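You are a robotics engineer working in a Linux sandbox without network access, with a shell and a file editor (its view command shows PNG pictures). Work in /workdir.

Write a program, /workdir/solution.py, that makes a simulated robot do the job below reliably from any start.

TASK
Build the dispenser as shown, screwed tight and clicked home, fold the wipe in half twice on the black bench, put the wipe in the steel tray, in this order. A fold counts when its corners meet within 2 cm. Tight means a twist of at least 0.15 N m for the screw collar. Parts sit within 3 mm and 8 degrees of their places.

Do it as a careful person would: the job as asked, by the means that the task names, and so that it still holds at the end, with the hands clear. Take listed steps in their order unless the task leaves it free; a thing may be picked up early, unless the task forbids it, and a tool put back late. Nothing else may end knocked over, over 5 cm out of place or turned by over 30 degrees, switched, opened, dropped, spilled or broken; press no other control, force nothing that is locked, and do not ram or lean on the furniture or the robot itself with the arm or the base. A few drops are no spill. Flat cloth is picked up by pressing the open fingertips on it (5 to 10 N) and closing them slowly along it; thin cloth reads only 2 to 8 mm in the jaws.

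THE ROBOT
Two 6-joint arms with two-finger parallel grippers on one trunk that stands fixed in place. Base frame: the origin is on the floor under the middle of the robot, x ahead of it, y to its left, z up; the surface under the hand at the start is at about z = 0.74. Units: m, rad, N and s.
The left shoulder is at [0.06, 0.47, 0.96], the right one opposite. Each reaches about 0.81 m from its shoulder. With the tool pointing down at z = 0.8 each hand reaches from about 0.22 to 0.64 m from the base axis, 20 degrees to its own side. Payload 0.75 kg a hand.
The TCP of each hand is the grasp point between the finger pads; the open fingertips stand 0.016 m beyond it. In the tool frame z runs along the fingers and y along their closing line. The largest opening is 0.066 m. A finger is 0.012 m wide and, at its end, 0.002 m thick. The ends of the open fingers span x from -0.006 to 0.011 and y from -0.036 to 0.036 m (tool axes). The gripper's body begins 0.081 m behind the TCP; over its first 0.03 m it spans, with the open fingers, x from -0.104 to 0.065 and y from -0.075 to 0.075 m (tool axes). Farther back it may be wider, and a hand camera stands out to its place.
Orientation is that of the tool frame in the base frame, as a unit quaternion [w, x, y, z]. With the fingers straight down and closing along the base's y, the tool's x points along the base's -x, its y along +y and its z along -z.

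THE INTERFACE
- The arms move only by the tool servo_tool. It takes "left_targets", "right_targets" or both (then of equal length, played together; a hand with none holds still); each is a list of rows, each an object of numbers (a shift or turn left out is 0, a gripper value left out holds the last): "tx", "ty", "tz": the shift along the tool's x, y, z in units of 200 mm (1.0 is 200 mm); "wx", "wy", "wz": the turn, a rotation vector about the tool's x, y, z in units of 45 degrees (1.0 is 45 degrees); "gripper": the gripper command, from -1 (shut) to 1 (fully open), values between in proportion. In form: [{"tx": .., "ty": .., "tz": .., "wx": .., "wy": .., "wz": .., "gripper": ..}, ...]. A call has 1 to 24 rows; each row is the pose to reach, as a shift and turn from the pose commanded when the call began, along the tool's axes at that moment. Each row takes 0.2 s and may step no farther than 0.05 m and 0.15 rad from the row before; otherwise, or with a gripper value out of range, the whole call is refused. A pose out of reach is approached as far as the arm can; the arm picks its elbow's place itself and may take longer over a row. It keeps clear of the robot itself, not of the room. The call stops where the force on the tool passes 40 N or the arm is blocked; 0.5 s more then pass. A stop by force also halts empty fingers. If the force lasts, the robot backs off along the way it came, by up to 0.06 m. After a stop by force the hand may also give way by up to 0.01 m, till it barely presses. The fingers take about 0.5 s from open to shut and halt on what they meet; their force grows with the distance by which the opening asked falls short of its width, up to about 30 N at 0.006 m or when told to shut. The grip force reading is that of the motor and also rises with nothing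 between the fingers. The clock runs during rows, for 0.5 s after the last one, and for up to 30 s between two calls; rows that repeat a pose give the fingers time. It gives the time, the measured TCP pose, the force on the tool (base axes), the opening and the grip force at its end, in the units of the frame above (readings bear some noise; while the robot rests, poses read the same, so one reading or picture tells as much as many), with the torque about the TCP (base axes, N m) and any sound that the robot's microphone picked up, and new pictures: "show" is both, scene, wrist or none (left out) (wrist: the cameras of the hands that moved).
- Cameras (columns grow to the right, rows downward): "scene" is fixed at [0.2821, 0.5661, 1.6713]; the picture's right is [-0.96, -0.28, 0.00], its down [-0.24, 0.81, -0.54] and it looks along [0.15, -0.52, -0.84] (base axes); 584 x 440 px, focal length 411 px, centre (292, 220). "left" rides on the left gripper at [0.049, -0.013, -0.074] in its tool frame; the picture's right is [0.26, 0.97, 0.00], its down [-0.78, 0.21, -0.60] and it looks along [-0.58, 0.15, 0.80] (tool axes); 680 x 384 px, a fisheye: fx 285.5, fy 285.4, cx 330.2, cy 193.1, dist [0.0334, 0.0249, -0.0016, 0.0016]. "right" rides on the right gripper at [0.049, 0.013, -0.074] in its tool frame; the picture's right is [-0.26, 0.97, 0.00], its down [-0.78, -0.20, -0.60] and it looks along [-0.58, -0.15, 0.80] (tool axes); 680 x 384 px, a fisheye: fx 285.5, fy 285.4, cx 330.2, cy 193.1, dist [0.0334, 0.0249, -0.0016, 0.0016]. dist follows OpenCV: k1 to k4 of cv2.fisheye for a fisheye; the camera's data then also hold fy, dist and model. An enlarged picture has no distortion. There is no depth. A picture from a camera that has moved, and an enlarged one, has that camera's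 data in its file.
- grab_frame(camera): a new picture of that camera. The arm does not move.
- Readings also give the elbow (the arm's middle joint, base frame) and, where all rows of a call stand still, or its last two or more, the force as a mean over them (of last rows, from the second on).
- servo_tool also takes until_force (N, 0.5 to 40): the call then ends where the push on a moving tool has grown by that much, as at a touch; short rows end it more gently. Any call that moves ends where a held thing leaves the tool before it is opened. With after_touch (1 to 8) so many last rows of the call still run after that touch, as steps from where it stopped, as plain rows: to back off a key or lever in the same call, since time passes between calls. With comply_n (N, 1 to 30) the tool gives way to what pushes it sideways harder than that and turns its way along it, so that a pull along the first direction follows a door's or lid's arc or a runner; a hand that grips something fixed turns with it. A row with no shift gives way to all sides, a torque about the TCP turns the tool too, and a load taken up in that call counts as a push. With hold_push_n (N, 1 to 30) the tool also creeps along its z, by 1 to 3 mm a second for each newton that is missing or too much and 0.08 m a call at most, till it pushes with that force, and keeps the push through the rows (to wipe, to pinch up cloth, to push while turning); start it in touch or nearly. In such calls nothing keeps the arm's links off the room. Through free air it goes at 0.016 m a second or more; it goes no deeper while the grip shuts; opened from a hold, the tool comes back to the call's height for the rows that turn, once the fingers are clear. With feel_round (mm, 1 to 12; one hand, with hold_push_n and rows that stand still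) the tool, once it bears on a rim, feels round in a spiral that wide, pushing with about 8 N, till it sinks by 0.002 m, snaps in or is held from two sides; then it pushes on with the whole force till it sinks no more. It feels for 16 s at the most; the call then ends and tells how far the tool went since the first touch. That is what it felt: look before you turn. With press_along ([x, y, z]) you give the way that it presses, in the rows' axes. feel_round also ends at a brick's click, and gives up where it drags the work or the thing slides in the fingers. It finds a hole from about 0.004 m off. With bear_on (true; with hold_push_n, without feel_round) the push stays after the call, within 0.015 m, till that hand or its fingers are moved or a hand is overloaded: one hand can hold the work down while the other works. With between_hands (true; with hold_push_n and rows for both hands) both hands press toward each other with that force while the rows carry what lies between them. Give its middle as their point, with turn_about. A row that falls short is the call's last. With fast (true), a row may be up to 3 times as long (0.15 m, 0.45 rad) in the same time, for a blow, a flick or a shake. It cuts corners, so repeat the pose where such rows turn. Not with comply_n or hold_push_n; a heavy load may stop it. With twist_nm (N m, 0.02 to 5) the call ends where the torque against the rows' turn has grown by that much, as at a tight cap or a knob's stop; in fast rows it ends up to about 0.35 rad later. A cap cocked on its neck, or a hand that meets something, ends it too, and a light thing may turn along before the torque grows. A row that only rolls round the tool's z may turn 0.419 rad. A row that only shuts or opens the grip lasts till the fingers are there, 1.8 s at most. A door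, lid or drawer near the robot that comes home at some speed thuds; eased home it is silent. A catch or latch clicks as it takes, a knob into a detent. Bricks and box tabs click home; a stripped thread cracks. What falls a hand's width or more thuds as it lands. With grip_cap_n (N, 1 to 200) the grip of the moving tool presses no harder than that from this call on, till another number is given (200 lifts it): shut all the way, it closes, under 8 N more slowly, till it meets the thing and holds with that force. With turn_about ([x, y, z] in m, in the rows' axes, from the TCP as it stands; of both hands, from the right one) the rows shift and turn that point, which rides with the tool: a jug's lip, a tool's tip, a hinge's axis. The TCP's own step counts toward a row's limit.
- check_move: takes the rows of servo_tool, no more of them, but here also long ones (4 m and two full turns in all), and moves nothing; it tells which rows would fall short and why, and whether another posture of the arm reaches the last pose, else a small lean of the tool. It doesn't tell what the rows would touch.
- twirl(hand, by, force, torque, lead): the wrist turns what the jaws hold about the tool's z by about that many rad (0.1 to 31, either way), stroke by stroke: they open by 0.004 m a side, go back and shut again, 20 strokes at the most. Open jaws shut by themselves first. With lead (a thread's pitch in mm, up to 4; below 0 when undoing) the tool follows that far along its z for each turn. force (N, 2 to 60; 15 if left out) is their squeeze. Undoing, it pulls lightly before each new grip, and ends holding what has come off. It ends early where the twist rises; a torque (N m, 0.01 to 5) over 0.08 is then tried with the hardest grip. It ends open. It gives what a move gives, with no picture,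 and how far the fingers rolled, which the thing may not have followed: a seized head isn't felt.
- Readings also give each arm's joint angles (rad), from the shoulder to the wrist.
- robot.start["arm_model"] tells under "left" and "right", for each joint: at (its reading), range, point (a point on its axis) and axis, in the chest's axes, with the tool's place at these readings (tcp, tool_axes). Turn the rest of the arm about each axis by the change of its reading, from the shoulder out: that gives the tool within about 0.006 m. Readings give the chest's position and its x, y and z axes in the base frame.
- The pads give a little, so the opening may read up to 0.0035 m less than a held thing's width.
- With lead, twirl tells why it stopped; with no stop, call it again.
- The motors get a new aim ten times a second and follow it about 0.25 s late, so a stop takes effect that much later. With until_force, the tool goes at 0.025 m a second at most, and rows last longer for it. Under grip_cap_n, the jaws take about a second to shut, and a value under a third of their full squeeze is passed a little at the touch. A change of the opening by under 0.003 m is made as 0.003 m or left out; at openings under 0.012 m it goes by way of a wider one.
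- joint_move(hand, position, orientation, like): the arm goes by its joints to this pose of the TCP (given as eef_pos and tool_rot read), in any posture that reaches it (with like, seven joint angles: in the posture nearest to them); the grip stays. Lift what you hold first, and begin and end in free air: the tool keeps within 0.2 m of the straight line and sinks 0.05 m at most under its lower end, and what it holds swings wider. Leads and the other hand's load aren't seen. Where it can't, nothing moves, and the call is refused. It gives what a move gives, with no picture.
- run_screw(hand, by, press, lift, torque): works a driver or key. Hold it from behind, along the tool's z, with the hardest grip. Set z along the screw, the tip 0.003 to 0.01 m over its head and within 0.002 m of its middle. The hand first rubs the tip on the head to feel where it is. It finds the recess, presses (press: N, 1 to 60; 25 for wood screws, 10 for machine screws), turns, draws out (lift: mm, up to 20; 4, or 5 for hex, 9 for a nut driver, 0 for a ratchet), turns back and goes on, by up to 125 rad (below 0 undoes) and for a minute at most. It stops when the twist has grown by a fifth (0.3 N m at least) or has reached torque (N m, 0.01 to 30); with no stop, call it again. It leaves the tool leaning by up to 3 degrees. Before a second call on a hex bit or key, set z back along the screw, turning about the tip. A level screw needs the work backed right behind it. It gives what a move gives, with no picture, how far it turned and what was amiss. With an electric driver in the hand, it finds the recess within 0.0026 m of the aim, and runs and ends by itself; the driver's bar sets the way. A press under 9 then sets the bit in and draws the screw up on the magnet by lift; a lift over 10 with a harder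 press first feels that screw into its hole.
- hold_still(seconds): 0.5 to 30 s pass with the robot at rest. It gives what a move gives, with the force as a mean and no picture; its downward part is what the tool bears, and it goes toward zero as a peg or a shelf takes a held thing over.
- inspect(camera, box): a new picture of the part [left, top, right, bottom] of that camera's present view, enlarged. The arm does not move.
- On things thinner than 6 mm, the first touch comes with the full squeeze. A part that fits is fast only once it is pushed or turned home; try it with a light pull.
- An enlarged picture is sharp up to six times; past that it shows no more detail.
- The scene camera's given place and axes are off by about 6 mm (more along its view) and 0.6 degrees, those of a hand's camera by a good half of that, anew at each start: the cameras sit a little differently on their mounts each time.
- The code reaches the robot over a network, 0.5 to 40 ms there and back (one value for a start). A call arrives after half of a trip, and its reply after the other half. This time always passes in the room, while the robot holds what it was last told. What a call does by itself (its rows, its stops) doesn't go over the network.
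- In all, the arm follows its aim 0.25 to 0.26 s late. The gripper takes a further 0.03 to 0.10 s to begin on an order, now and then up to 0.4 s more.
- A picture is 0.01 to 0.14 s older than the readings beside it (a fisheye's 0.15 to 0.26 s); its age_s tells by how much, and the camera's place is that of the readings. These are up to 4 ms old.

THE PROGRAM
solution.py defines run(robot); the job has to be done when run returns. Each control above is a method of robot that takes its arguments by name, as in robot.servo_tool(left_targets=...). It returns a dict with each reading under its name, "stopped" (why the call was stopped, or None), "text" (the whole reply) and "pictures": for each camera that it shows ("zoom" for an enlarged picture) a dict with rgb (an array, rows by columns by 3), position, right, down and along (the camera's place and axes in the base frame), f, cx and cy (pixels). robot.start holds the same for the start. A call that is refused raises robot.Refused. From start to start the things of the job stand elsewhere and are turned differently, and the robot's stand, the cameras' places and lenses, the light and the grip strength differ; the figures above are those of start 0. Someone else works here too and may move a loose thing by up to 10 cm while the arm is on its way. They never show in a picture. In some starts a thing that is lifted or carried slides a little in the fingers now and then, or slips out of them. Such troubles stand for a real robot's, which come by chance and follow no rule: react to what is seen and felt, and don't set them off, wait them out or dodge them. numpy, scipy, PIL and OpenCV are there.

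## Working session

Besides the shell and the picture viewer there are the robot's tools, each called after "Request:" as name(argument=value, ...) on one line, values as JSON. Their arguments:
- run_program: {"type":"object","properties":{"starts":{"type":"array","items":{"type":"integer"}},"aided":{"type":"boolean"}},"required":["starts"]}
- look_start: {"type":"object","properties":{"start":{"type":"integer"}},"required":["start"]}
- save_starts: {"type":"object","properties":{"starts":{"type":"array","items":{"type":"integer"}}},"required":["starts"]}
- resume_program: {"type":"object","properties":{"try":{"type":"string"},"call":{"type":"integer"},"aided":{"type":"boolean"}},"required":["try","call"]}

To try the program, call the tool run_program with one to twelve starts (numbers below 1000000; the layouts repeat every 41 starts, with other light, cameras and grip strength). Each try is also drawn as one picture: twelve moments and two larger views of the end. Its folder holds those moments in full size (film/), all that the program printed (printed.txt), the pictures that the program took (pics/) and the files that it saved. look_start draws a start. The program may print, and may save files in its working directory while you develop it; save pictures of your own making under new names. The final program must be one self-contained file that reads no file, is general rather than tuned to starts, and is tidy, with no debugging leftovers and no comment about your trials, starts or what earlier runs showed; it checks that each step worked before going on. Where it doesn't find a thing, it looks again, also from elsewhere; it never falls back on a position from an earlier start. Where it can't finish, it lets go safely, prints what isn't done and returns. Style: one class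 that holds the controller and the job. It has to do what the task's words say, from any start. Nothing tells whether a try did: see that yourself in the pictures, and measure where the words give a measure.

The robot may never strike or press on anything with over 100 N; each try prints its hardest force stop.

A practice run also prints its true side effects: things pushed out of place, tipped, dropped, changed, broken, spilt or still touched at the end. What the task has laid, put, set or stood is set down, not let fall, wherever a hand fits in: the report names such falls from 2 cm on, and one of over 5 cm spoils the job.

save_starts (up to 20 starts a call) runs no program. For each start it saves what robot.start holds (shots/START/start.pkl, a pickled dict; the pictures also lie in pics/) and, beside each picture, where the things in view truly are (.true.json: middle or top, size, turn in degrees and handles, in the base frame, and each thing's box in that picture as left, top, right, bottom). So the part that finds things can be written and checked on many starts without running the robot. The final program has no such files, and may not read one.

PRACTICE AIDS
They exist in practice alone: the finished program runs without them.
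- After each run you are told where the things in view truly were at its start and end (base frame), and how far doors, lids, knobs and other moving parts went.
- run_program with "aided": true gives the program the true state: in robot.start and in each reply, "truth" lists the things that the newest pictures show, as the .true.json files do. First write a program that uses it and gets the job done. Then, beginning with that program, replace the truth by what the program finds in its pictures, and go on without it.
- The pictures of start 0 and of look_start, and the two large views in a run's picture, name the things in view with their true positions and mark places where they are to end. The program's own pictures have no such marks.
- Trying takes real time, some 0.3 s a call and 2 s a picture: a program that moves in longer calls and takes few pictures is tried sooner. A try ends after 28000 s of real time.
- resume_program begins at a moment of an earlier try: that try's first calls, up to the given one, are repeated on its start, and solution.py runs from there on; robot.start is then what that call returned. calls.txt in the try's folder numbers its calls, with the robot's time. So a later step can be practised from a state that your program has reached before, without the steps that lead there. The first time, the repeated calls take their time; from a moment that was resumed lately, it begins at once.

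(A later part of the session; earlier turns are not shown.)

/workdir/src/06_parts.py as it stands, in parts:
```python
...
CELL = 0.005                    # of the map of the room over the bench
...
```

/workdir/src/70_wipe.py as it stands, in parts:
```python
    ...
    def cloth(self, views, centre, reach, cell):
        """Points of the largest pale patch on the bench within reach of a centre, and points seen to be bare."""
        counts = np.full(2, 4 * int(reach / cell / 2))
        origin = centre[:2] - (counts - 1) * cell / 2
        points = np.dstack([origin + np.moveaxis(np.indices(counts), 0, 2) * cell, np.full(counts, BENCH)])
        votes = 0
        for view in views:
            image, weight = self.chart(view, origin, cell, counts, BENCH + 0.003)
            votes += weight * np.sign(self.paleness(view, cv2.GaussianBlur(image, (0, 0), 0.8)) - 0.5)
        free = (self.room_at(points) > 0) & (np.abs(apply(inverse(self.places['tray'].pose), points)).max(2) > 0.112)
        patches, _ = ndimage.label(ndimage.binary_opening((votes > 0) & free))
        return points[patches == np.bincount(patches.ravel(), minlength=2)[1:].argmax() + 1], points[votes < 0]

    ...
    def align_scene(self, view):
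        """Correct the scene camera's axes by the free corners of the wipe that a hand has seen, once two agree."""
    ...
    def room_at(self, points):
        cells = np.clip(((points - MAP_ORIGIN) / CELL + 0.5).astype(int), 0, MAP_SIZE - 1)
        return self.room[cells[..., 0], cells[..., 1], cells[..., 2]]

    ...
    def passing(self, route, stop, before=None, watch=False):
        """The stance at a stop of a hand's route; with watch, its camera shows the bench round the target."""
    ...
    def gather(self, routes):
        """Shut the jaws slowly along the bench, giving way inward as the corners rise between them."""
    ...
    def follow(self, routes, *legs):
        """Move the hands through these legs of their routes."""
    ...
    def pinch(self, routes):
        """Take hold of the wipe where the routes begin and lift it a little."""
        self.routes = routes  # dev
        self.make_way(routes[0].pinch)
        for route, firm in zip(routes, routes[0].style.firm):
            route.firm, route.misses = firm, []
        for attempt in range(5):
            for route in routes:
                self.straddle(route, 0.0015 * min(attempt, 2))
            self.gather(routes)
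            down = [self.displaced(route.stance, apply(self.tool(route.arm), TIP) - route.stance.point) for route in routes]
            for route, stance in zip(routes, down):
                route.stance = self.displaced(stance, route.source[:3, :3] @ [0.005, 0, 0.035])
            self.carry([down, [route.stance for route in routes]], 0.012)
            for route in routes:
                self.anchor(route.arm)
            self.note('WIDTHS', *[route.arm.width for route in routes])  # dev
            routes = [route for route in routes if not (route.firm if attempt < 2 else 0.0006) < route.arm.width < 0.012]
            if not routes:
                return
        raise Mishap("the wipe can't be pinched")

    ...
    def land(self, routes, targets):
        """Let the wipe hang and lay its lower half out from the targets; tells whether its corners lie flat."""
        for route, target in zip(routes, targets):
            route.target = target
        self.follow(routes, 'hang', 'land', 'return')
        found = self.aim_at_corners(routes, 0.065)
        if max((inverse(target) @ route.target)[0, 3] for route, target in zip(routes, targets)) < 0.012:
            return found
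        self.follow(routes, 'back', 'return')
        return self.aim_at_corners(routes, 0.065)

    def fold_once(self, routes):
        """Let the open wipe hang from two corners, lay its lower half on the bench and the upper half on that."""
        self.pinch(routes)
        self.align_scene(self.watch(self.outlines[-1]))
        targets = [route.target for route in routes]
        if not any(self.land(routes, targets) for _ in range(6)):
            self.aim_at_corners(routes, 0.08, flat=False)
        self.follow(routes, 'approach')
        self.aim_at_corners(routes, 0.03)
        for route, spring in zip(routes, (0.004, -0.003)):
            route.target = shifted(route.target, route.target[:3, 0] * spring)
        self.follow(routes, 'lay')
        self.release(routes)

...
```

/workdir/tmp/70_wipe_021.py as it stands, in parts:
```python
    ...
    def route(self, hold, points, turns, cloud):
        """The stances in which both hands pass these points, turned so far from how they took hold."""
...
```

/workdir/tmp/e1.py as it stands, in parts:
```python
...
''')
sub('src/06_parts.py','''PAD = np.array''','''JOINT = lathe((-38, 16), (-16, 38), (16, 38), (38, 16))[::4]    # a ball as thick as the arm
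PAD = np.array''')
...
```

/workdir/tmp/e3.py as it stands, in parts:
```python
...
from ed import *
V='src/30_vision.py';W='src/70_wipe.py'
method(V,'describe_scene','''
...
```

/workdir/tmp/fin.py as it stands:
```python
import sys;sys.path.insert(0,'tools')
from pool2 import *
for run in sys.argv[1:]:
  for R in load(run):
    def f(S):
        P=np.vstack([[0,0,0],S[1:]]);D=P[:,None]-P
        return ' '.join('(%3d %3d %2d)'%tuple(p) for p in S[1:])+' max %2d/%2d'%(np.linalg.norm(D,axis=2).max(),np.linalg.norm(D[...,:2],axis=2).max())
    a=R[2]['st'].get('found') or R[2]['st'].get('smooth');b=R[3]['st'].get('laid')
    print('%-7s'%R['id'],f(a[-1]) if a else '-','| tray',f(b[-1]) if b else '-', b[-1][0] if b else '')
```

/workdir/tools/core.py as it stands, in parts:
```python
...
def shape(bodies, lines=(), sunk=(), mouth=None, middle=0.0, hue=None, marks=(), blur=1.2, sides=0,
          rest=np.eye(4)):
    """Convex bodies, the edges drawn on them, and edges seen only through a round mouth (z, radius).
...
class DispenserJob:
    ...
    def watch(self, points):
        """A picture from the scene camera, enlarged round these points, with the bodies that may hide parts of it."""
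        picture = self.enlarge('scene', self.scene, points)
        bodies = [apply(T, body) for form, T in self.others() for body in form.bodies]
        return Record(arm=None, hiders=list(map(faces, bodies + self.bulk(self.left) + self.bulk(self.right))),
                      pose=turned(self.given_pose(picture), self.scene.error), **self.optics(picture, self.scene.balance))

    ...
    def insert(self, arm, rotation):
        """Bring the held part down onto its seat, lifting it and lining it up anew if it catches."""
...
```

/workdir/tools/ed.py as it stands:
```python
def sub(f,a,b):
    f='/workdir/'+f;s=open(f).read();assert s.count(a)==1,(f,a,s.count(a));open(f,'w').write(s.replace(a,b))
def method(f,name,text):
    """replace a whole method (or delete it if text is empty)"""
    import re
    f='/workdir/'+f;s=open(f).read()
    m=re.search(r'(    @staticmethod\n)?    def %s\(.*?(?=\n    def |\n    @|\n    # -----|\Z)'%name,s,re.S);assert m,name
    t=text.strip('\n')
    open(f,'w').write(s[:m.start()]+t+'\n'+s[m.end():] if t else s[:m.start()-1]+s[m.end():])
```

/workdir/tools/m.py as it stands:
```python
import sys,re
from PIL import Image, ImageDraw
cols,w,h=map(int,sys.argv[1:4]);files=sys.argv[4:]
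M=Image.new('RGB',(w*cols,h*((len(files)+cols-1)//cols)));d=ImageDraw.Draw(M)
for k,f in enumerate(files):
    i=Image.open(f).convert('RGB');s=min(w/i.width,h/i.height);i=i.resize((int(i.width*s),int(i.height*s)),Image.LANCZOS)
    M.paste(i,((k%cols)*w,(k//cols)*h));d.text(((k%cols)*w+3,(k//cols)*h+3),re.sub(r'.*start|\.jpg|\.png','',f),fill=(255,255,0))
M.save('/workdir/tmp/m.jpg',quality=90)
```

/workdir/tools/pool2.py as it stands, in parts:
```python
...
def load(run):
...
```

```bash
cd /workdir; python tmp/fin.py 041; python tools/pool2.py 2 041; python tools/pool2.py 1 041; grep -h "ALIGN" runs/041_start{41,60}/log.txt | cut -c1-120; grep -E "OUTLINE|STACK|PLAN|SEEN|BLUNT" runs/041_start94/log.txt | cut -c1-220
```

```text
041/1   (  4   0  1) (  2  -2  7) (  4  -3  7) max  8/ 5 | tray (  1   6  3) (  5   7  7) (  9   3  5) max 11/ 9 [ 10. -10.   1.]
041/3   ( -4   0  1) ( -8  -3  3) ( -9  -6  5) max 11/10 | tray ( -5   1  2) ( -5   6  7) ( -5   2  9) max 10/ 7 [17. -1.  1.]
041/7   ( -4   9  1) (  2  -1  5) ( -4  -3  6) max 13/12 | tray ( -7  11  3) (  5   5  7) (  7   5  9) max 16/15 [ 31. -21.   2.]
041/8   ( -7 -15  2) ( -4 -23  3) (  5 -18  4) max 23/23 | tray ( -3 -16  5) (  3 -16  8) ( 11  -2  4) max 19/19 [ 4. 11.  1.]
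041/9   ( -1   1  1) (  3  -1  6) (  6   1  6) max  8/ 7 | tray (  0   6  3) (  6  13  8) (  9  13  8) max 17/15 [-5. -3.  1.]
041/13  (  3   7 15) ( 11 -11  0) (  4  -8  2) max 24/19 | tray ( -1  13 17) ( 13  -1  9) (  8  -1 11) max 21/19 [12. -7.  1.]
041/14  ( -6  15  3) ( -2  -1  4) ( -5  -4  5) max 19/19 | tray ( -5  19  2) (  3   7  9) (  2   5 11) max 19/19 [-11.  20.   1.]
041/16  (  1  -7  0) (-21  -1  0) (-29   1  8) max 32/31 | tray (  3  -2  2) (-23  -4  1) (-28  -2  9) max 31/31 [11. 17.  1.]
041/41  ( -6  -1  0) (-11 -21  2) ( -7 -26  1) max 26/26 | tray ( -4   3  0) ( -3 -11  5) (  1 -15  5) max 19/18 [5. 6. 1.]
041/47  ( -5  12  0) (  1   3  2) ( -6  -5  4) max 17/17 | tray ( -5  13  1) (  8   6  7) (  8   3  9) max 18/16 [7. 0. 1.]
041/60  (  5   0  0) ( -7  20 15) (  2   7  3) max 27/23 | tray (  7   0  1) (  6  23 15) ( 12   8  9) max 28/23 [-2. 13.  3.]
041/94  - | tray - 
041/1   l  sk -0 ln+0.6 r  sk +0 ln+0.6 w [1.8 1.8] B-tip [-28. -20.] I-tip [-25. -22.] O-tip [-24. -23.] A [4. 0.]
041/3   l  sk +0 ln+0.6 r  sk -0 ln+0.6 w [2.5 2.2] B-tip [-32. -21.] I-tip [-40. -24.] O-tip [-42. -25.] A [-5. -1.]
041/7   l  sk +0 ln+0.6 r  sk -0 ln+0.6 w [2.3 1.5] B-tip [-19. -23.] I-tip [-17. -23.] O-tip [-23. -24.] A [-3.  9.]
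041/8   l  sk -0 ln+0.6 r  sk +0 ln+0.7 w [2.5 1.9] B-tip [-54. -15.] I-tip [-58. -37.] O-tip [-50. -33.] A [ -8. -15.]
041/9   l  sk -0 ln+0.6 r  sk +0 ln+0.6 w [2.7 2.3] B-tip [-36. -24.] I-tip [-33. -25.] O-tip [-31. -24.] A [0. 0.]
041/13  l  sk -0 ln+0.8 r  sk +0 ln+0.7 w [2.6 2.2] B-tip [-45. -11.] I-tip [-34. -23.] O-tip [-42. -20.] A [3. 7.]
041/14  lf sk -0 ln+0.3 r  sk +0 ln+0.7 w [2.1 2.4] B-tip [-31. -20.] I-tip [-32. -20.] O-tip [-35. -23.] A [-6. 15.]
041/16  l  sk -0 ln+0.5 r  sk +0 ln+0.8 w [2.7 2. ] B-tip [-42. -30.] I-tip [-62. -33.] O-tip [-71. -29.] A [ 2. -7.]
041/41  l  sk -0 ln+0.6 r  sk +0 ln+0.6 w [2.4 2.3] B-tip [-31. -23.] I-tip [-41. -43.] O-tip [-40. -46.] A [-6. -1.]
041/47  lf sk +0 ln+0.7 r  sk -0 ln+0.7 w [2.3 1.7] B-tip [-26. -23.] I-tip [-25. -20.] O-tip [-32. -28.] A [-5. 12.]
041/60  l  sk +0 ln+0.6 r  sk -0 ln+0.6 w [1.7 2. ] B-tip [-18. -31.] I-tip [-26. -11.] O-tip [-16. -24.] A [5. 0.]
041/1   l  sk -0 ln-0.1 r  sk -0 ln-0.1 w [1.8 1.8] n 3 [12. 26.] [ 18. -23.] -> [5. 7. 4.] [ 3. 12.  1.]
041/3   l  sk -0 ln-0.1 r  sk +0 ln-0.1 w [1.8 1.8] n 2 [ 5. 10.] [  0. -10.] -> [4. 1. 4.] [ 6. 11.  1.]
041/7   l  sk +0 ln-0.1 r  sk +0 ln-0.1 w [1.9 1.9] n 2 [  8. -12.] [ 2. 14.] -> [9. 3. 4.] [10. 12.  1.]
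041/8   l  sk -0 ln-0.1 r  sk -0 ln-0.1 w [1.5 1.5] n 3 [32.  0.] [25.  1.] -> [-7. -4.  5.] [-1.  6.  2.]
041/9   l  sk -0 ln-0.1 r  sk +0 ln-0.1 w [1.5 1.5] n 3 [29.  2.] [0. 0.] -> [13. -1.  4.] [3. 8. 1.]
041/13  l  sk -0 ln+0.2 r  sk +0 ln-0.1 w [2.2 1.9] n 2 [-4. 13.] [  0. -11.] -> [ 5.  7. 16.] [10. 10.  1.]
041/14  l  sk -0 ln+0.1 r  sk -0 ln-0.1 w [1.8 2.1] n 5 [23.  8.] [-8. -3.] -> [-5.  3.  6.] [ 7. 14.  2.]
041/16  l  sk +0 ln-0.1 r  sk +0 ln-0.1 w [1.7 2. ] n 3 [12.  9.] [-1. -9.] -> [9. 1. 0.] [3. 9. 1.]
041/41  l  sk -0 ln-0.1 r  sk -0 ln-0.1 w [1.9 2.2] n 3 [-4. -8.] [18.  4.] -> [3. 5. 7.] [4. 7. 1.]
041/47  l  sk +0 ln+0.5 r  sk -0 ln-0.1 w [1.9 2.2] n 3 [-7. 32.] [ 22. -30.] -> [15.  3.  2.] [13. 11.  1.]
041/60  l  sk +0 ln+0.0 r  sk -0 ln-0.1 w [2. 2.] n 3 [14. 10.] [-1. -9.] -> [7. 4. 2.] [ 7. 13.  1.]
041/94  l  sk -0 ln-0.1 r  sk -0 ln-0.1 w [1.  1.8 1.8] n 2 [59.  6.] [1. 5.] -> [7. 5. 2.] [16.  6.  1.]
27 70s ALIGN [0. 0. 0.] 1 ([ 0.5  1.7 -2.2])
42 97s ALIGN [0. 0. 0.] 1 ([ 0.5  1.7 -2.2] [ 1.3 -5.4  8.2])
94 185s ALIGN [0. 0. 0.] 1 ([ 0.5  1.7 -2.2] [ 1.3 -5.4  8.2])
122 233s ALIGN [0. 0. 0.] 1 ([ 0.5  1.7 -2.2] [ 1.3 -5.4  8.2])
27 69s ALIGN [0. 0. 0.] 1 ([4.2 2.6 0.8])
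42 95s ALIGN [0. 0. 0.] 1 ([4.2 2.6 0.8])
87 170s ALIGN [0. 0. 0.] 1 ([4.2 2.6 0.8])
106 204s ALIGN [0. 0. 0.] 1 ([4.2 2.6 0.8] [8.  0.2 6. ])
26 68s OUTLINE [ 231.5 -146.3] [ 0.534 -0.119] [0.503 0.182] [199.8 152.3] [0.304 0.303 0.304 0.3  ] [0.304 0.303 0.303 0.301] True
27 68s PLAN 9 41.8 l0.4 l0.5 l0.7 ((286 -148 0) (588 -121 0) (557 181 0) (254 151 0))
56 147s OUTLINE [ 270.2 -144. ] [ 0.573 -0.126] [0.552 0.175] [247.4 154. ] [0.303 0.302 0.306 0.299] [0.304 0.303 0.304 0.3  ] True
57 147s PLAN 1 33.2 l1.8 r0.8 ((511 186 0) (297 -28 0) (399 -131 0) (614 83 0))
60 153s SEEN 1 l (0 -3) truth (1 -3 1) bare 528 blunt 0.7 #13
66 161s SEEN 1 r (-1 1) truth (-1 1 1) bare 523 blunt 1.5 #14
74 172s SEEN 1 l (-3 11) truth (-3 10 3) bare 537 blunt 0.7 #15
91 204s SEEN 1 l (56 4) truth (59 6 1) bare 542 blunt 1.9 #18
93 205s BLUNT right #19
97 215s SEEN 1 l (-1 5) truth (1 5 1) bare 523 blunt 0.6 #20
99 216s SEEN 1 r (-1 -3) truth (-3 -4 1) bare 501 blunt 0.7 #21
102 221s SEEN 1 l (-2 1) truth (13 15 19) (1 1 1) bare 491 blunt 1.3 #22
104 222s SEEN 1 r (-2 0) truth (-2 0 1) bare 507 blunt 0.3 #23
119 242s STACK 1 laid (0 0 1) (7 5 2) max 8
119 242s STACK 1 laid (0 0 1) (16 6 1) max 17
131 265s OUTLINE [0.615 0.201] [ 0.315 -0.056] [ 0.41  -0.171] [0.744 0.031] [0.394 0.149 0.39  0.213] [0.303 0.145 0.303 0.145] False
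131 265s OUTLINE [ 0.41  -0.171] [0.744 0.031] [0.615 0.201] [ 0.315 -0.056] [0.39  0.213 0.394 0.149] [0.303 0.302 0.306 0.299] False
140 278s OUTLINE [0.672 0.311] [ 0.316 -0.059] [ 0.415 -0.171] [0.758 0.227] [0.514 0.149 0.525 0.121] [0.303 0.145 0.303 0.145] False
140 278s OUTLINE [ 0.415 -0.171] [0.758 0.227] [0.672 0.311] [ 0.316 -0.059] [0.525 0.121 0.514 0.149] [0.303 0.302 0.306 0.299] False
149 289s OUTLINE [0.673 0.318] [ 0.316 -0.06 ] [ 0.415 -0.172] [0.737 0.255] [0.52  0.149 0.535 0.089] [0.303 0.145 0.303 0.145] False
149 289s OUTLINE [ 0.415 -0.172] [0.737 0.255] [0.673 0.318] [ 0.316 -0.06 ] [0.535 0.089 0.52  0.149] [0.303 0.302 0.306 0.299] False
```

```bash
cd /workdir && ls runs/041_start94 runs/041_start94/pics | head -80; cat dev/cloth_util.py | head -40
```

```text
runs/041_start94:
calls.txt
film
film.png
log.txt
pics
printed.txt
solution.py
t00.pkl
t00_wipe.jpg
t01_found.jpg
t02.pkl
t02_corner.jpg
t03.pkl
t03_corner.jpg
t04.pkl
t04_corner.jpg
t05.pkl
t05_corner.jpg
t06_slid.jpg
t07.pkl
t07_wipe.jpg
t08_found.jpg
t09.pkl
t09_corner.jpg
t10.pkl
t10_corner.jpg
t11.pkl
t11_corner.jpg
t12.pkl
t12_corner.jpg
t13.pkl
t13_corner.jpg
t14.pkl
t14_corner.jpg
t15.pkl
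t15_corner.jpg
t16.pkl
t16_corner.jpg
t17.pkl
t17_corner.jpg
t18.pkl
t18_corner.jpg
t19.pkl
t19_corner.jpg
t20.pkl
t20_corner.jpg
t21.pkl
t21_corner.jpg
t22.pkl
t22_corner.jpg
t23.pkl
t23_corner.jpg
t24_down.jpg
t25_laid.jpg
t26.pkl
t26_wipe.jpg
t27.pkl
t27_wipe.jpg
t28.pkl
t28_wipe.jpg
t29_end.jpg

runs/041_start94/pics:
000_left.json
000_left.png
000_right.json
000_right.png
000_scene.json
000_scene.png
011_right.json
011_right.png
015_right.json
015_right.png
018_right.json
018_right.png
022_zoom.json
022_zoom.png
026_right.json
026_right.png
class Cloth(Dev):
    def shot(self,tag,c=None,size=0.2):
        c=self.wc if c is None else c
        w=self.snap(tag,np.array(c),size).get('wipe')
        if w:self.wc=np.array(w['centre']);self.own=np.array(w['own_corners']);self.note('WIPE',tag,(self.own*1000-[0,0,740]).round().astype(int).tolist(),w['top_z'],w['lies_open'],{k:v for k,v in w.items() if k not in('name','centre','corners','top_z','own_corners','lies_open','box')},'#%d'%(self.n-1))
        return self.own
    def hand(self,arm,tag):
        self.calls+=1;u=self.project(self.imagine(arm,self.tool(arm)),apply(self.tool(arm),TIP))
        r=self.robot.inspect(camera=arm.name,box=[float(x) for x in(u[0]-150,max(0,u[1]-125),u[0]+150,min(384,u[1]+100))])
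        cv2.imwrite('t%02d_%s.jpg'%(self.n,tag),r['pictures']['zoom']['rgb'][...,::-1]);self.n+=1
        for w in r.get('truth',[]):
            if w['name']=='wipe':self.wc=np.array(w['centre']);self.own=np.array(w['own_corners']);self.note('WIPE',tag,(self.own*1000-[0,0,740]).round().astype(int).tolist(),w['top_z'],w['lies_open'],'#%d'%(self.n-1))
    def mm(self,p):return ((np.array(p)-self.gauge)*1000-[0,0,740]).round().astype(int).tolist()
    def begin(self):
        w=[t for t in self.robot.start['truth'] if t['name']=='wipe'][0];self.wc=np.array(w['centre']);own=self.own=np.array(w['own_corners'])
        c=CACHE.get(tuple(np.round(self.scene0['position'],3).tolist()))
        if c:
            self.layout=c['start']
            for arm,v in zip(self.arms,c['arms']):arm.errors,arm.sag,arm.play=map(np.array,v);arm.unsure=True
            for k,T in c['places'].items():self.set_place(k,np.array(T),FORMS[k.split()[0]])
            self.park(self.right);self.park(self.left)
        else:self.layout=-1;self.survey();self.save('survey')
        self.wipe=np.array([self.places[f'corner {i}'].pose[:3,3] for i in range(4)]);self.wipe[:,2]=BENCH
        self.gauge=(self.wipe.mean(0)-own.mean(0))*[1,1,0];self.note('GAUGE',self.gauge)
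    def probe(self,name,tag,arms=()):
        if name!='wipe':return Dev.probe(self,name,tag)
        self.note('TIPS',tag,self.mm([apply(self.tool(a),TIP) for a in self.arms]),'WIDTH',*[round(a.width*1000,1) and '%.1f'%(a.width*1000) for a in self.arms])
        if tag in('set','shut'):return
        for a in arms:self.hand(a,tag)
        if not arms:self.shot(tag,self.wc,0.17)
    def show_cloth(self,tag,views,centre,reach,cell,points,corner=None):
        counts=np.full(2,4*int(reach/cell/2));origin=centre[:2]-(counts-1)*cell/2
        m=np.zeros(counts,np.uint8);m[tuple(np.round((points[:,:2]-origin)/cell).astype(int).T)]=1
        ims=[]
        for v in views:
            im,w=self.chart(v,origin,cell,counts,BENCH+0.003);im=(im*np.where(w>0,1,0.4)[...,None]).clip(0,255).astype(np.uint8)[...,::-1].copy()
            cv2.drawContours(im,cv2.findContours(m,cv2.RETR_LIST,cv2.CHAIN_APPROX_NONE)[0],-1,(0,0,255),1);ims.append(im[::-1,::-1])
        cv2.imwrite('t%02d_%s.jpg'%(self.n,tag),np.hstack(ims))
        pickle.dump(dict(views=[{**vars(v),'arm':v.arm and v.arm.name,'smooth':None,'rgb':cv2.imencode('.jpg',(v.rgb/(v.arm or self.scene).balance).round().clip(0,255).astype(np.uint8),[1,96])[1]} for v in views],centre=centre,reach=reach,cell=cell,corner=corner,own=self.own+self.gauge,phase=self.phase,tools=[self.tool(a) for a in self.arms],widths=[a.width for a in self.arms],balance=[(v.arm or self.scene).balance for v in views]),open('t%02d.pkl'%self.n,'wb'));self.n+=1
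def run(robot):
```

```bash
cd /workdir && python - <<'EOF'
import cv2,numpy as np
a=cv2.imread('runs/041_start94/t26_wipe.jpg');b=cv2.imread('runs/041_start94/t28_wipe.jpg')
print(a.shape,b.shape)
w=a.shape[1]
cv2.imwrite('tmp/m.jpg',cv2.resize(np.vstack([a,b[:,w:2*w],b[:,2*w:]]),None,fx=1.3,fy=1.3))
EOF
```

```text
(320, 960, 3) (320, 2880, 3)
```

View /workdir/tmp/m.jpg

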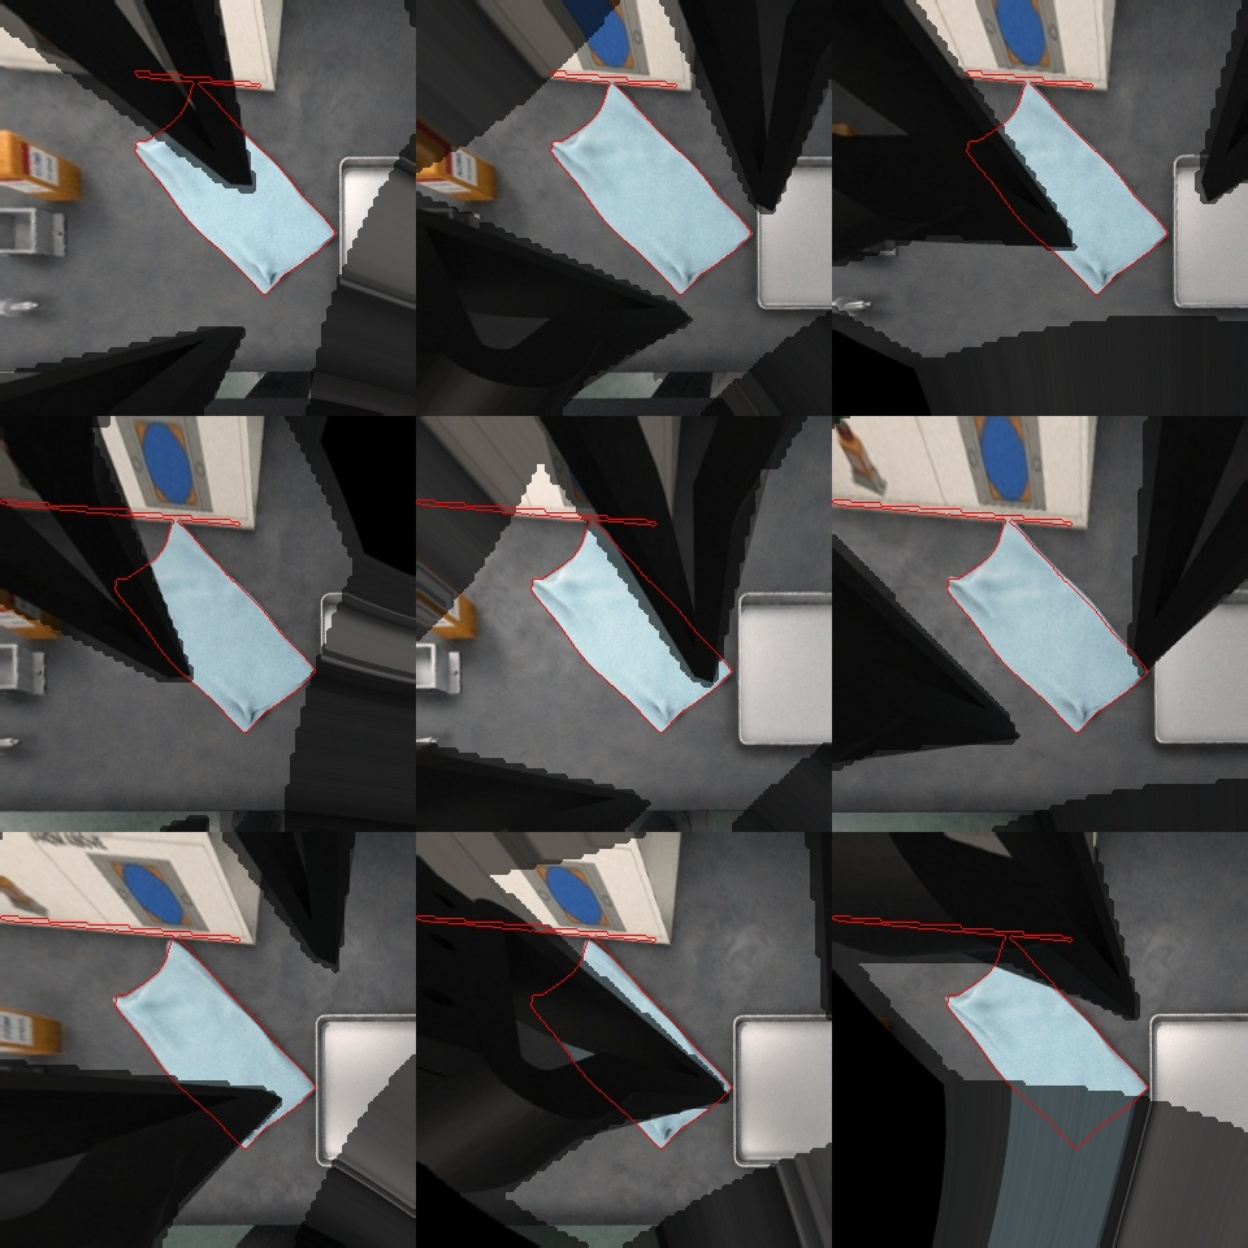

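```bash
cd /workdir && grep -h "stances back" runs/041_start*/log.txt | cut -c1-150; for s in 41 60 16 13 8; do echo == $s; grep -E "SCENE|ALIGN|AIM|SEEN 2|AT 2|STACK 2|WIDTHS" runs/041_start$s/log.txt | cut -d' ' -f3- | cut -c1-170; done; cat tmp/sv.py
```

```text
56 143s stances back ((0 bend 13 20 yaw -107 22 25)) ((0 bend 2 14 yaw 75 -4 14))
62 157s stances back ((2 bend 66 2 yaw -131 117 11)) ((0 bend 6 12 yaw 46 11 11))
56 120s stances back ((2 bend 57 7 yaw -155 100 6)) ((0 bend 4 13 yaw 30 7 13))
56 125s stances back ((1 bend 48 4 yaw -139 85 0)) ((0 bend 6 12 yaw 46 11 11))
60 142s stances back ((1 bend 44 3 yaw -94 88 39)) ((0 bend 2 14 yaw 75 -4 14))
49 110s stances back ((2 bend 61 12 yaw -136 106 21)) ((0 bend 0 15 yaw 45 0 21))
86 203s stances back ((4 bend 48 35 yaw -196 102 -27)) ((0 bend 4 13 yaw 30 7 13))
48 107s stances back ((1 bend 49 16 yaw -139 85 21)) ((0 bend 6 12 yaw 46 11 11))
93 205s stances back ((1 bend 48 6 yaw -140 85 0)) ((0 bend 6 12 yaw 46 11 11))
== 41
SCENE 0 s (-4 -1) truth (1 0 1) bare 528 blunt 2.0 #2
ALIGN [0. 0. 0.] 1 ([ 0.5  1.7 -2.2])
WIDTHS 0.0019 0.0022
SCENE 1 s (12 -3) truth (17 -3 1) bare 528 blunt 1.6 #8
SCENE 1 s (1 7) truth (2 12 1) bare 176 blunt 3.3 #9
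ALIGN [0. 0. 0.] 1 ([ 0.5  1.7 -2.2] [ 1.3 -5.4  8.2])
ALIGN [0. 0. 0.] 1 ([ 0.5  1.7 -2.2] [ 1.3 -5.4  8.2])
SEEN 2 l (1 -1) truth (9 3 2) (2 -2 1) bare 519 blunt 0.8 #24
SEEN 2 r (-5 7) truth  bare 455 blunt 2.0 #25
WIDTHS 0.0024 0.0023
SCENE 2 s (22 13) truth (3 18 7) (2 13 1) bare 334 blunt 0.6 #26
ALIGN [0. 0. 0.] 1 ([ 0.5  1.7 -2.2] [ 1.3 -5.4  8.2])
SEEN 2 l (-11 19) truth (-4 28 7) (-8 29 1) bare 642 blunt 10.1 #27
AIM -0.0095 0.0189
AT 2 down l tip (32 30 24) corners (-11 19 8) (34 33 40) (35 29 43) (-7 15 1) w 2.4
AT 2 down r tip (35 40 19) corners  w 2.3
STACK 2 laid (-5 11 1) (-5 1 1) (-1 -13 27) (-1 -17 29) max 34
STACK 2 smooth (1 7 1) (-6 -1 0) (-10 -20 6) (-9 -23 9) max 26
SEEN 2 l (-9 -11) truth (-5 6 1) (-9 -13 7) (-8 -16 10) (1 7 1) bare 527 blunt 1.0 #31
STACK 2 found (1 7 1) (-6 -1 0) (-11 -21 2) (-7 -26 1) max 28
WIDTHS 0.0019
== 60
SCENE 0 s (-8 -13) truth (-1 1 1) bare 515 blunt 1.5 #3
ALIGN [0. 0. 0.] 1 ([4.2 2.6 0.8])
WIDTHS 0.0020 0.0020
SCENE 1 s (2 -7) truth (9 1 1) bare 290 blunt 0.0 #8
SCENE 1 s (8 6) truth (0 10 1) bare 310 blunt 2.4 #9
ALIGN [0. 0. 0.] 1 ([4.2 2.6 0.8])
ALIGN [0. 0. 0.] 1 ([4.2 2.6 0.8])
SEEN 2 l (-1 -1) truth (14 7 2) (2 0 1) bare 519 blunt 1.0 #22
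SEEN 2 r (-4 -5) truth  bare 468 blunt 1.6 #23
WIDTHS 0.0017 0.0020
SCENE 2 s (12 11) truth (15 11 2) (10 6 1) bare 557 blunt 3.6 #24
ALIGN [0. 0. 0.] 1 ([4.2 2.6 0.8] [8.  0.2 6. ])
SEEN 2 l (-8 23) truth (-9 37 2) (-14 34 1) bare 607 blunt 7.7 #25
AIM -0.0098 0.0235
AT 2 down l tip (32 26 19) corners (15 -1 2) (30 23 25) (33 25 31) (11 -2 1) w 1.4
AT 2 down r tip (33 27 18) corners  w 2.0
STACK 2 laid (11 -2 1) (4 1 1) (4 21 19) (8 15 19) max 29
STACK 2 smooth (14 -5 1) (5 0 0) (-8 20 15) (2 7 3) max 28
SEEN 2 l (7 -7) truth (19 -5 1) (7 15 16) (16 2 4) (14 -5 1) bare 623 blunt 7.4 #29
STACK 2 found (13 -8 1) (5 0 0) (-7 20 15) (2 7 3) max 27
WIDTHS 0.0017
== 16
ALIGN [0. 0. 0.] 0 ()
WIDTHS 0.0017 0.0020
SCENE 1 s (-1 4) truth (9 2 1) bare 527 blunt 1.4 #8
SCENE 1 s (-3 -2) truth (0 9 1) bare 519 blunt 1.4 #9
ALIGN [-1.7  0.7 -2. ] 2 ([-1.6  0.5 -1.7] [-1.8  1.  -2.3])
SCENE 1 s (9 0) truth (10 3 2) (1 0 1) bare 532 blunt 1.3 #21
ALIGN [-1.7  0.7 -2. ] 2 ([-1.6  0.5 -1.7] [-1.8  1.  -2.3] [-3.6  5.4 -8.1])
SEEN 2 l (3 -2) truth (10 3 2) (1 0 1) bare 522 blunt 0.8 #22
SEEN 2 r (-4 9) truth  bare 423 blunt 1.8 #23
WIDTHS 0.0027 0.0020
SCENE 2 s (-10 90) truth (16 12 1) (8 11 1) bare 243 blunt 2.7 #24
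ALIGN [-1.7  0.7 -2. ] 2 ([-1.6  0.5 -1.7] [-1.8  1.  -2.3] [-3.6  5.4 -8.1])
SCENE 2 s (7 6) truth (13 16 1) (14 8 1) bare 540 blunt 2.7 #25
AIM 0.0088 0.0065
AT 2 down l tip (32 28 22) corners (-3 -4 1) (21 25 28) (29 28 45) (-5 2 1) w 2.4
AT 2 down r tip (37 33 18) corners  w 2.0
STACK 2 laid (-7 -7 1) (3 -6 0) (1 18 25) (-12 31 35) max 53
STACK 2 smooth (-10 -2 1) (2 -7 0) (-20 -3 0) (-29 1 6) max 33
SEEN 2 l (-41 -8) truth (-7 -9 1) (-29 -4 1) (-38 0 7) (-10 -2 1) bare 641 blunt 9.8 #29
STACK 2 found (-11 -3 1) (1 -7 0) (-21 -1 0) (-29 1 8) max 32
WIDTHS 0.0031
== 13
SCENE 0 s (3 13) truth (-1 2 1) bare 525 blunt 2.0 #3
SCENE 0 s (-18 4) truth (-3 1 1) bare 523 blunt 1.5 #4
SCENE 0 s (-10 -14) truth (-3 1 1) bare 536 blunt 2.7 #5
SCENE 0 s (11 -8) truth (1 -1 1) bare 525 blunt 0.8 #6
ALIGN [-3.9  7.3 -6.8] 4 ([-1.7  6.3 -6. ] [-2.2  8.2 -8.4] [-6.4  8.2 -7.7] [-5.3  6.7 -4.9])
WIDTHS 0.0022 0.0019
SCENE 1 s (4 -4) truth (5 -1 1) bare 525 blunt 1.6 #9
SCENE 1 s (-3 3) truth (-2 5 1) bare 507 blunt 2.6 #10
ALIGN [-3.9  6.7 -6.2] 6 ([-1.7  6.3 -6. ] [-2.2  8.2 -8.4] [-6.4  8.2 -7.7] [-5.3  6.7 -4.9] [-2.   5.5 -4.3] [-5.6  5.3 -6.1])
SCENE 1 s (-1 -2) truth (6 5 17) (2 -1 1) bare 435 blunt 2.2 #19
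SCENE 1 s (-3 0) truth (10 12 2) (1 2 1) bare 524 blunt 1.6 #20
ALIGN [-3.9  6.6 -6.2] 8 ([-1.7  6.3 -6. ] [-2.2  8.2 -8.4] [-6.4  8.2 -7.7] [-5.3  6.7 -4.9] [-2.   5.5 -4.3] [-5.6  5.3 -6.1] [-5.3  6.1 -6.2] [-2.4  6.5 -5.9])
SCENE 9 s (-7 7) truth (7 7 17) (2 1 1) bare 0 blunt 58.4 #24
SCENE 9 s (0 0) truth (12 11 2) (2 2 1) bare 529 blunt 1.8 #25
ALIGN [-3.9  6.6 -6.2] 9 ([-1.7  6.3 -6. ] [-2.2  8.2 -8.4] [-6.4  8.2 -7.7] [-5.3  6.7 -4.9] [-2.   5.5 -4.3] [-5.6  5.3 -6.1] [-5.3  6.1 -6.2] [-2.4  6.5 -5.9] [-3.9  6
SCENE 9 s (36 2) truth (6 7 17) (2 1 1) bare 334 blunt 0.5 #29
SCENE 9 s (0 -1) truth (12 10 2) (2 1 1) bare 524 blunt 1.6 #30
ALIGN [-3.9  6.6 -6.2] 10 ([-1.7  6.3 -6. ] [-2.2  8.2 -8.4] [-6.4  8.2 -7.7] [-5.3  6.7 -4.9] [-2.   5.5 -4.3] [-5.6  5.3 -6.1] [-5.3  6.1 -6.2] [-2.4  6.5 -5.9] [-3.9  
SCENE 9 s (14 -1) truth (7 6 17) (3 -1 1) bare 337 blunt 0.2 #34
SCENE 9 s (0 -1) truth (11 9 2) (2 1 1) bare 527 blunt 1.1 #35
ALIGN [-4.   6.5 -6.2] 11 ([-1.7  6.3 -6. ] [-2.2  8.2 -8.4] [-6.4  8.2 -7.7] [-5.3  6.7 -4.9] [-2.   5.5 -4.3] [-5.6  5.3 -6.1] [-5.3  6.1 -6.2] [-2.4  6.5 -5.9] [-3.9  
SCENE 9 s (1 -3) truth (7 4 17) (2 -3 1) bare 362 blunt 0.8 #39
SCENE 9 s (0 -1) truth (12 9 2) (2 0 1) bare 525 blunt 1.9 #40
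ALIGN [-4.   6.5 -6.2] 12 ([-1.7  6.3 -6. ] [-2.2  8.2 -8.4] [-6.4  8.2 -7.7] [-5.3  6.7 -4.9] [-2.   5.5 -4.3] [-5.6  5.3 -6.1] [-5.3  6.1 -6.2] [-2.4  6.5 -5.9] [-3.9  
SEEN 2 l (3 -2) truth (15 9 2) (5 0 1) bare 520 blunt 1.0 #41
SEEN 2 r (-2 2) truth  bare 472 blunt 3.7 #42
WIDTHS 0.0026 0.0022
SCENE 2 s (31 12) truth (6 15 17) (0 10 1) bare 290 blunt 0.5 #43
ALIGN [-4.   6.5 -6.2] 12 ([-1.7  6.3 -6. ] [-2.2  8.2 -8.4] [-6.4  8.2 -7.7] [-5.3  6.7 -4.9] [-2.   5.5 -4.3] [-5.6  5.3 -6.1] [-5.3  6.1 -6.2] [-2.4  6.5 -5.9] [-3.9  
SCENE 2 s (-2 10) truth (3 21 17) (-3 16 1) bare 581 blunt 5.4 #44
AIM 0.0000 0.0097
AT 2 down l tip (33 30 25) corners (-5 27 21) (37 30 40) (33 24 45) (-12 21 1) w 2.2
AT 2 down r tip (35 36 17) corners  w 2.6
STACK 2 laid (-14 23 1) (4 8 17) (14 -11 11) (8 -11 13) max 23
STACK 2 smooth (-12 19 1) (3 7 15) (11 -12 2) (3 -9 3) max 24
SEEN 2 l (-9 7) truth (-9 26 16) (-1 7 3) (-9 10 4) (-12 19 1) bare 205 blunt 10.1 #48
STACK 2 found (-11 15 1) (3 7 15) (11 -11 0) (4 -8 2) max 25
WIDTHS 0.0019
== 8
SCENE 0 s (-6 -11) truth (-2 -2 1) bare 524 blunt 0.9 #4
SCENE 0 s (72 0) truth (0 2 1) bare 187 blunt 0.5 #5
ALIGN [0. 0. 0.] 1 ([-7.  -4.6  5. ])
SCENE 9 s (-7 -11) truth (0 -2 1) bare 519 blunt 0.1 #11
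SCENE 9 s (63 -2) truth (-1 1 1) bare 224 blunt 0.0 #12
ALIGN [-7.1 -4.6  4.7] 2 ([-7.  -4.6  5. ] [-7.2 -4.5  4.4])
WIDTHS 0.0015 0.0015
SCENE 1 s (11 -10) truth (12 -5 1) bare 522 blunt 1.6 #15
SCENE 1 s (1 7) truth (0 8 1) bare 529 blunt 1.7 #16
ALIGN [-7.1 -4.6  4.7] 2 ([-7.  -4.6  5. ] [-7.2 -4.5  4.4] [-2.7 -9.3 13.6] [-6.3 -8.8  9.4])
SCENE 1 s (1 4) truth (8 0 3) (2 2 1) bare 520 blunt 1.9 #28
ALIGN [-6.6 -4.1  4.2] 3 ([-7.  -4.6  5. ] [-7.2 -4.5  4.4] [-2.7 -9.3 13.6] [-6.3 -8.8  9.4] [-5.7 -3.2  3.2])
SEEN 2 l (-3 -2) truth (7 1 3) (1 2 1) bare 389 blunt 1.3 #29
SEEN 2 r (-7 9) truth  bare 407 blunt 1.5 #30
WIDTHS 0.0025 0.0019
SCENE 2 s (-2 17) truth (-8 14 6) (7 15 1) bare 524 blunt 1.5 #31
ALIGN [-6.6 -4.1  4.2] 3 ([-7.  -4.6  5. ] [-7.2 -4.5  4.4] [-2.7 -9.3 13.6] [-6.3 -8.8  9.4] [-5.7 -3.2  3.2] [ -2.6 -13.   16. ])
SCENE 2 s (10 -16) truth (7 -23 7) (8 -9 1) bare 536 blunt 1.7 #32
AIM 0.0103 -0.0156
AT 2 down l tip (34 26 16) corners (41 28 35) (31 24 39) (-25 12 1) w 2.2
AT 2 down r tip (35 29 17) corners  w 1.9
STACK 2 laid (-25 12 1) (-8 -15 3) (-4 -21 7) (7 -17 6) max 23
STACK 2 smooth (-20 11 1) (-8 -15 2) (-4 -22 5) (4 -18 5) max 23
SEEN 2 l (-26 -20) truth (-28 -4 3) (-24 -11 6) (-16 -7 6) (-20 11 1) bare 635 blunt 8.9 #36
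STACK 2 found (-21 10 1) (-7 -15 2) (-4 -23 3) (5 -18 4) max 23
WIDTHS 0.0022
import sys,pickle,glob,cv2,numpy as np
out=[]
for d in sys.argv[1:]:
    last=None
    for f in sorted(glob.glob(d+'/t*.pkl')):
        p=pickle.load(open(f,'rb'));v=p.get('views',[{'arm':1}])[0]
        if v['arm'] is None and (last is None or len(last)!=len(v['rgb'])):
            last=v['rgb'];n='tmp/sv_%s_%s.png'%(d.split('start')[1],f[-6:-4]);cv2.imwrite(n,cv2.imdecode(v['rgb'],1)[...,::-1]);out.append(n)
print(*out)
```

```bash
cd /workdir && python tools/m.py 5 260 260 $(python tmp/sv.py runs/041_start41 runs/041_start60) runs/041_start16/t*_down.jpg runs/041_start16/t*_laid.jpg runs/041_start16/t*_smooth.jpg runs/041_start60/t*_laid.jpg runs/041_start60/t*_smooth.jpg runs/041_start60/t*_end.jpg; grep -c "ALIGN \[0. 0. 0.\]" runs/041_start*/log.txt
```

```text
runs/041_start1/log.txt:0
runs/041_start13/log.txt:0
runs/041_start14/log.txt:0
runs/041_start16/log.txt:1
runs/041_start3/log.txt:1
runs/041_start41/log.txt:4
runs/041_start47/log.txt:0
runs/041_start60/log.txt:4
runs/041_start7/log.txt:0
runs/041_start8/log.txt:1
runs/041_start9/log.txt:4
runs/041_start94/log.txt:1
```

View /workdir/tmp/m.jpg

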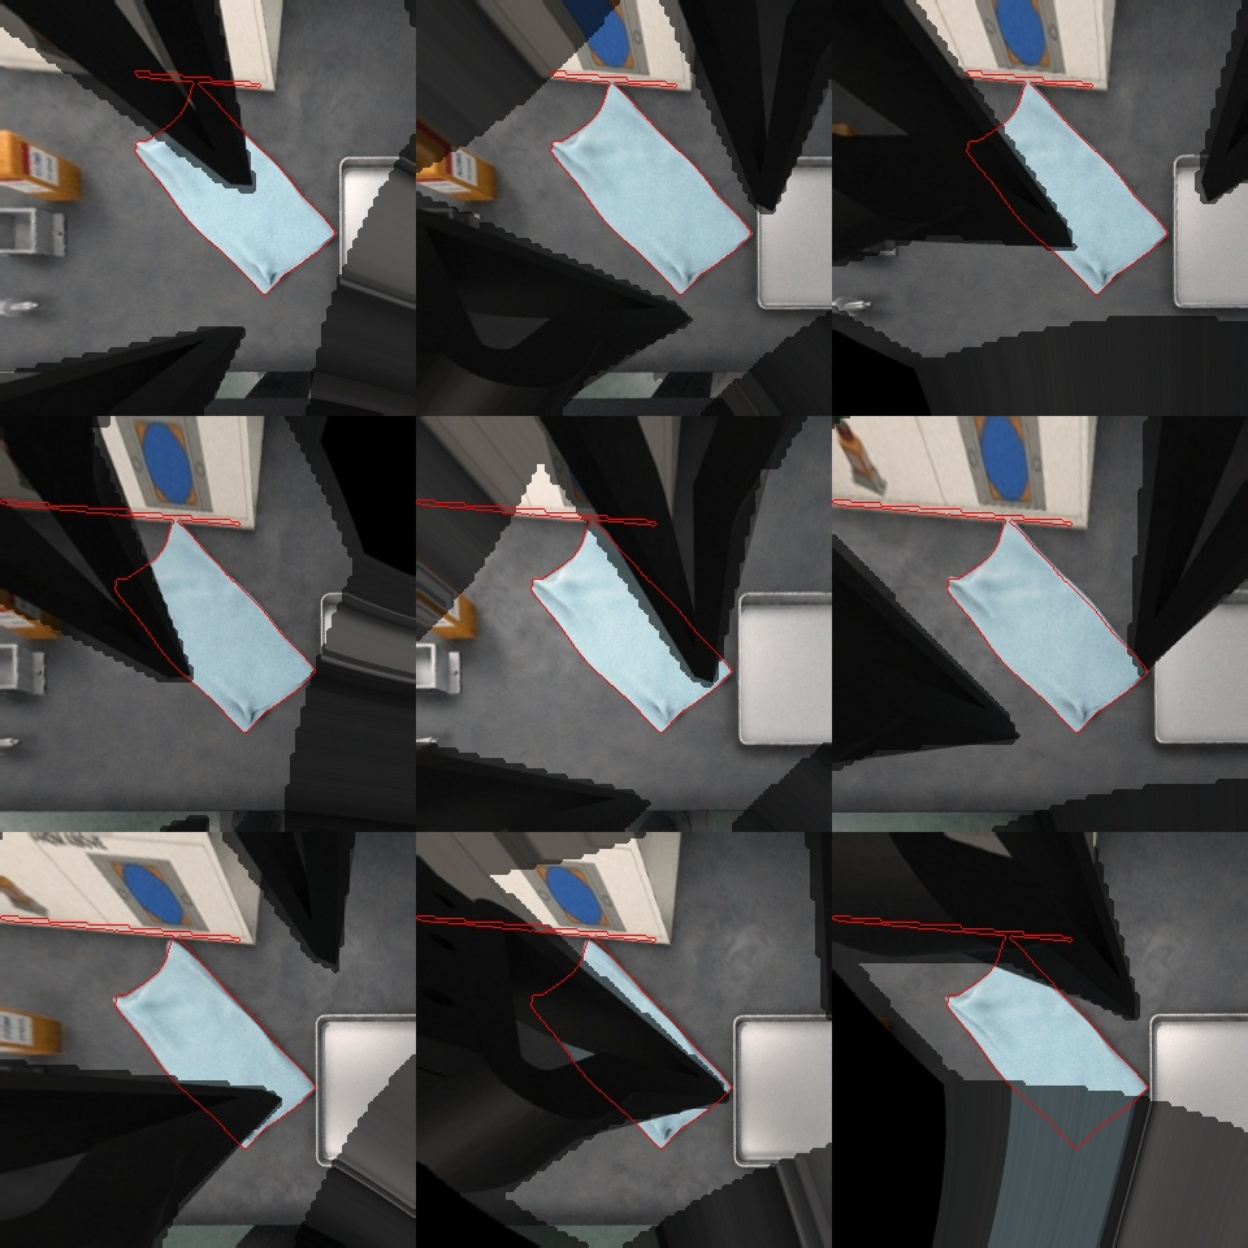

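```bash
cd /workdir && cat > tmp/e.py <<'EOF'
import sys;sys.path.insert(0,'tools')
from ed import *
W='src/70_wipe.py';P='src/06_parts.py'
sub(W,'''        self.pinch(routes)
        self.align_scene(self.watch(self.outlines[-1]))
        misses, thickness''','''        self.pinch(routes)
        misses, thickness''')
sub(W,'''        self.pinch(routes)
        self.align_scene(self.watch(self.outlines[-1]))
''','''        self.pinch(routes)
''')
sub(W,'''            self.gather(routes)
''','''            if len(routes) == 2 and attempt == 0:
                self.align_scene(self.watch(self.outlines[-1]))
            self.gather(routes)
''')
sub(W,"free = (self.room_at(points) > 0) & (","free = (self.room_at(points) > CELL) & (")
sub(W,"ndimage.binary_opening((votes > 0) & free))","ndimage.binary_opening((votes > 0) & free, iterations=round(cell / 0.001)))")
sub(W,'''            return found
        self.follow(routes, 'back', 'return')''','''            return found
        if any(self.passing(route, *route.style.legs['back'][0]).cost > 100 for route in routes):
            return False
        self.follow(routes, 'back', 'return')''')
EOF
python tmp/e.py; cat > tmp/mm.py <<'EOF'
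import sys;sys.path.insert(0,'tools')
from pool2 import *
for run in sys.argv[1:]:
  rows=[]
  for R in load(run):
    a=R[2]['st'].get('found') or R[2]['st'].get('smooth');b=R[3]['st'].get('laid')
    if a and b:
        g=lambda S:np.r_[((S[2]+S[3])/2-S[1]/2)[:2],S[1][:2],(S[3]-S[2])[:2]]
        rows.append(np.r_[g(a[-1]),g(b[-1])]);print('%-7s'%R['id'],*['%5.0f'%v for v in rows[-1]])
  print('median ',*['%5.1f'%v for v in np.median(rows,0)])
EOF
python tmp/mm.py 039 040 041
```

```text
039/83    -12     4    -7   -13     6     8   -12     4    -5   -12     4     7
039/84      4    -6    -1    -1     2    -2    10     2     0     1     3    -2
039/86      8     4     3    -5     4     4     6     8     0     0     5     4
039/88      6   -10     2    -1    -3    -4     9     5     0    10    -2    -8
039/90    -10     3    12     1     6     7     2    12    -5     1     6     9
039/91      3    12     3    -4     1    -1    10    12     2     0     3    -2
039/93     -4    -3     1   -10     6    -2     2     4     4    -5     8     0
039/94      4   -18    -3     3     4   -22    10    -7    -4     6     9   -20
039/95    -17    -5    16    -4    26   -10    -8   -29    15   -10    18    20
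039/96    -28     3    -4    -9     4     5   -28    -3    -4    -6     4     4
039/97    -16     2     5   -12     6    -7   -14     9     6    -9     9    -7
median   -4.5   2.5   2.0  -4.0   4.0  -2.0   2.0   3.5   0.0   0.0   5.0   0.0
040/7       7    -7     0    -1     2    -3    10     0    -2     4     3    -5
040/41     14   -14    -5     1     1   -10    15   -10    -6     2    10    -2
040/44      2   -10    -2     8    -3   -13    10    -1    -6    11     5   -13
040/46      4    -3    -6     2     9   -10     6     5    -1     4     8    -6
040/51     -6    -6    -5     0    10    -4    -4    -2    -5     3    10    -5
040/57      0   -17    -6     8    -4     0     8   -10    -9     7     0     0
040/60    -12    30   -10    -2    -5   -13    -7    32   -11     1     3   -14
040/83    -26    17    13     4    14   -18    16    34   -13    11   -64     5
040/91     -2    -9     2   -13     2    -5     2   -10     0   -11     1    -5
040/94      0   -33    -6   -10   -44    -4   -12   -38   -14    -1   -26     0
040/96    -10    -8     5     6    11   -15    18   -55     8   -62    57   -10
040/99    -12    -1     8   -12    13     2   -10     1     1    -5    14    -3
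median   -1.0  -7.8  -3.5   0.5   2.0  -7.5   6.5  -1.5  -5.5   2.5   4.0  -5.0
041/1       1    -2     4     0     2    -1     6     2     1     6     4    -4
041/3      -6    -4    -4     0    -1    -3    -2     4    -5     1     0    -4
041/7       1    -6    -4     9    -6    -2    10    -0    -7    11     2     0
041/8       4   -13    -7   -15     9     5     8    -1    -3   -16     8    14
041/9       5    -0    -1     1     3     2     8    10     0     6     3     0
041/13      6   -13     3     7    -7     3    11    -8    -1    13    -5     0
041/14     -0   -10    -6    15    -3    -3     5    -4    -5    19    -1    -2
041/16    -26     4     1    -7    -8     2   -27    -2     3    -2    -5     2
041/41     -6   -23    -6    -1     4    -5     1   -14    -4     3     4    -4
041/47      0    -7    -5    12    -7    -8    10    -2    -5    13     0    -3
041/60     -5    14     5     0     9   -13     6    16     7     0     6   -15
median    0.0  -6.5  -4.0   0.0  -1.0  -2.0   6.5  -1.0  -3.0   6.0   2.0  -2.0
```

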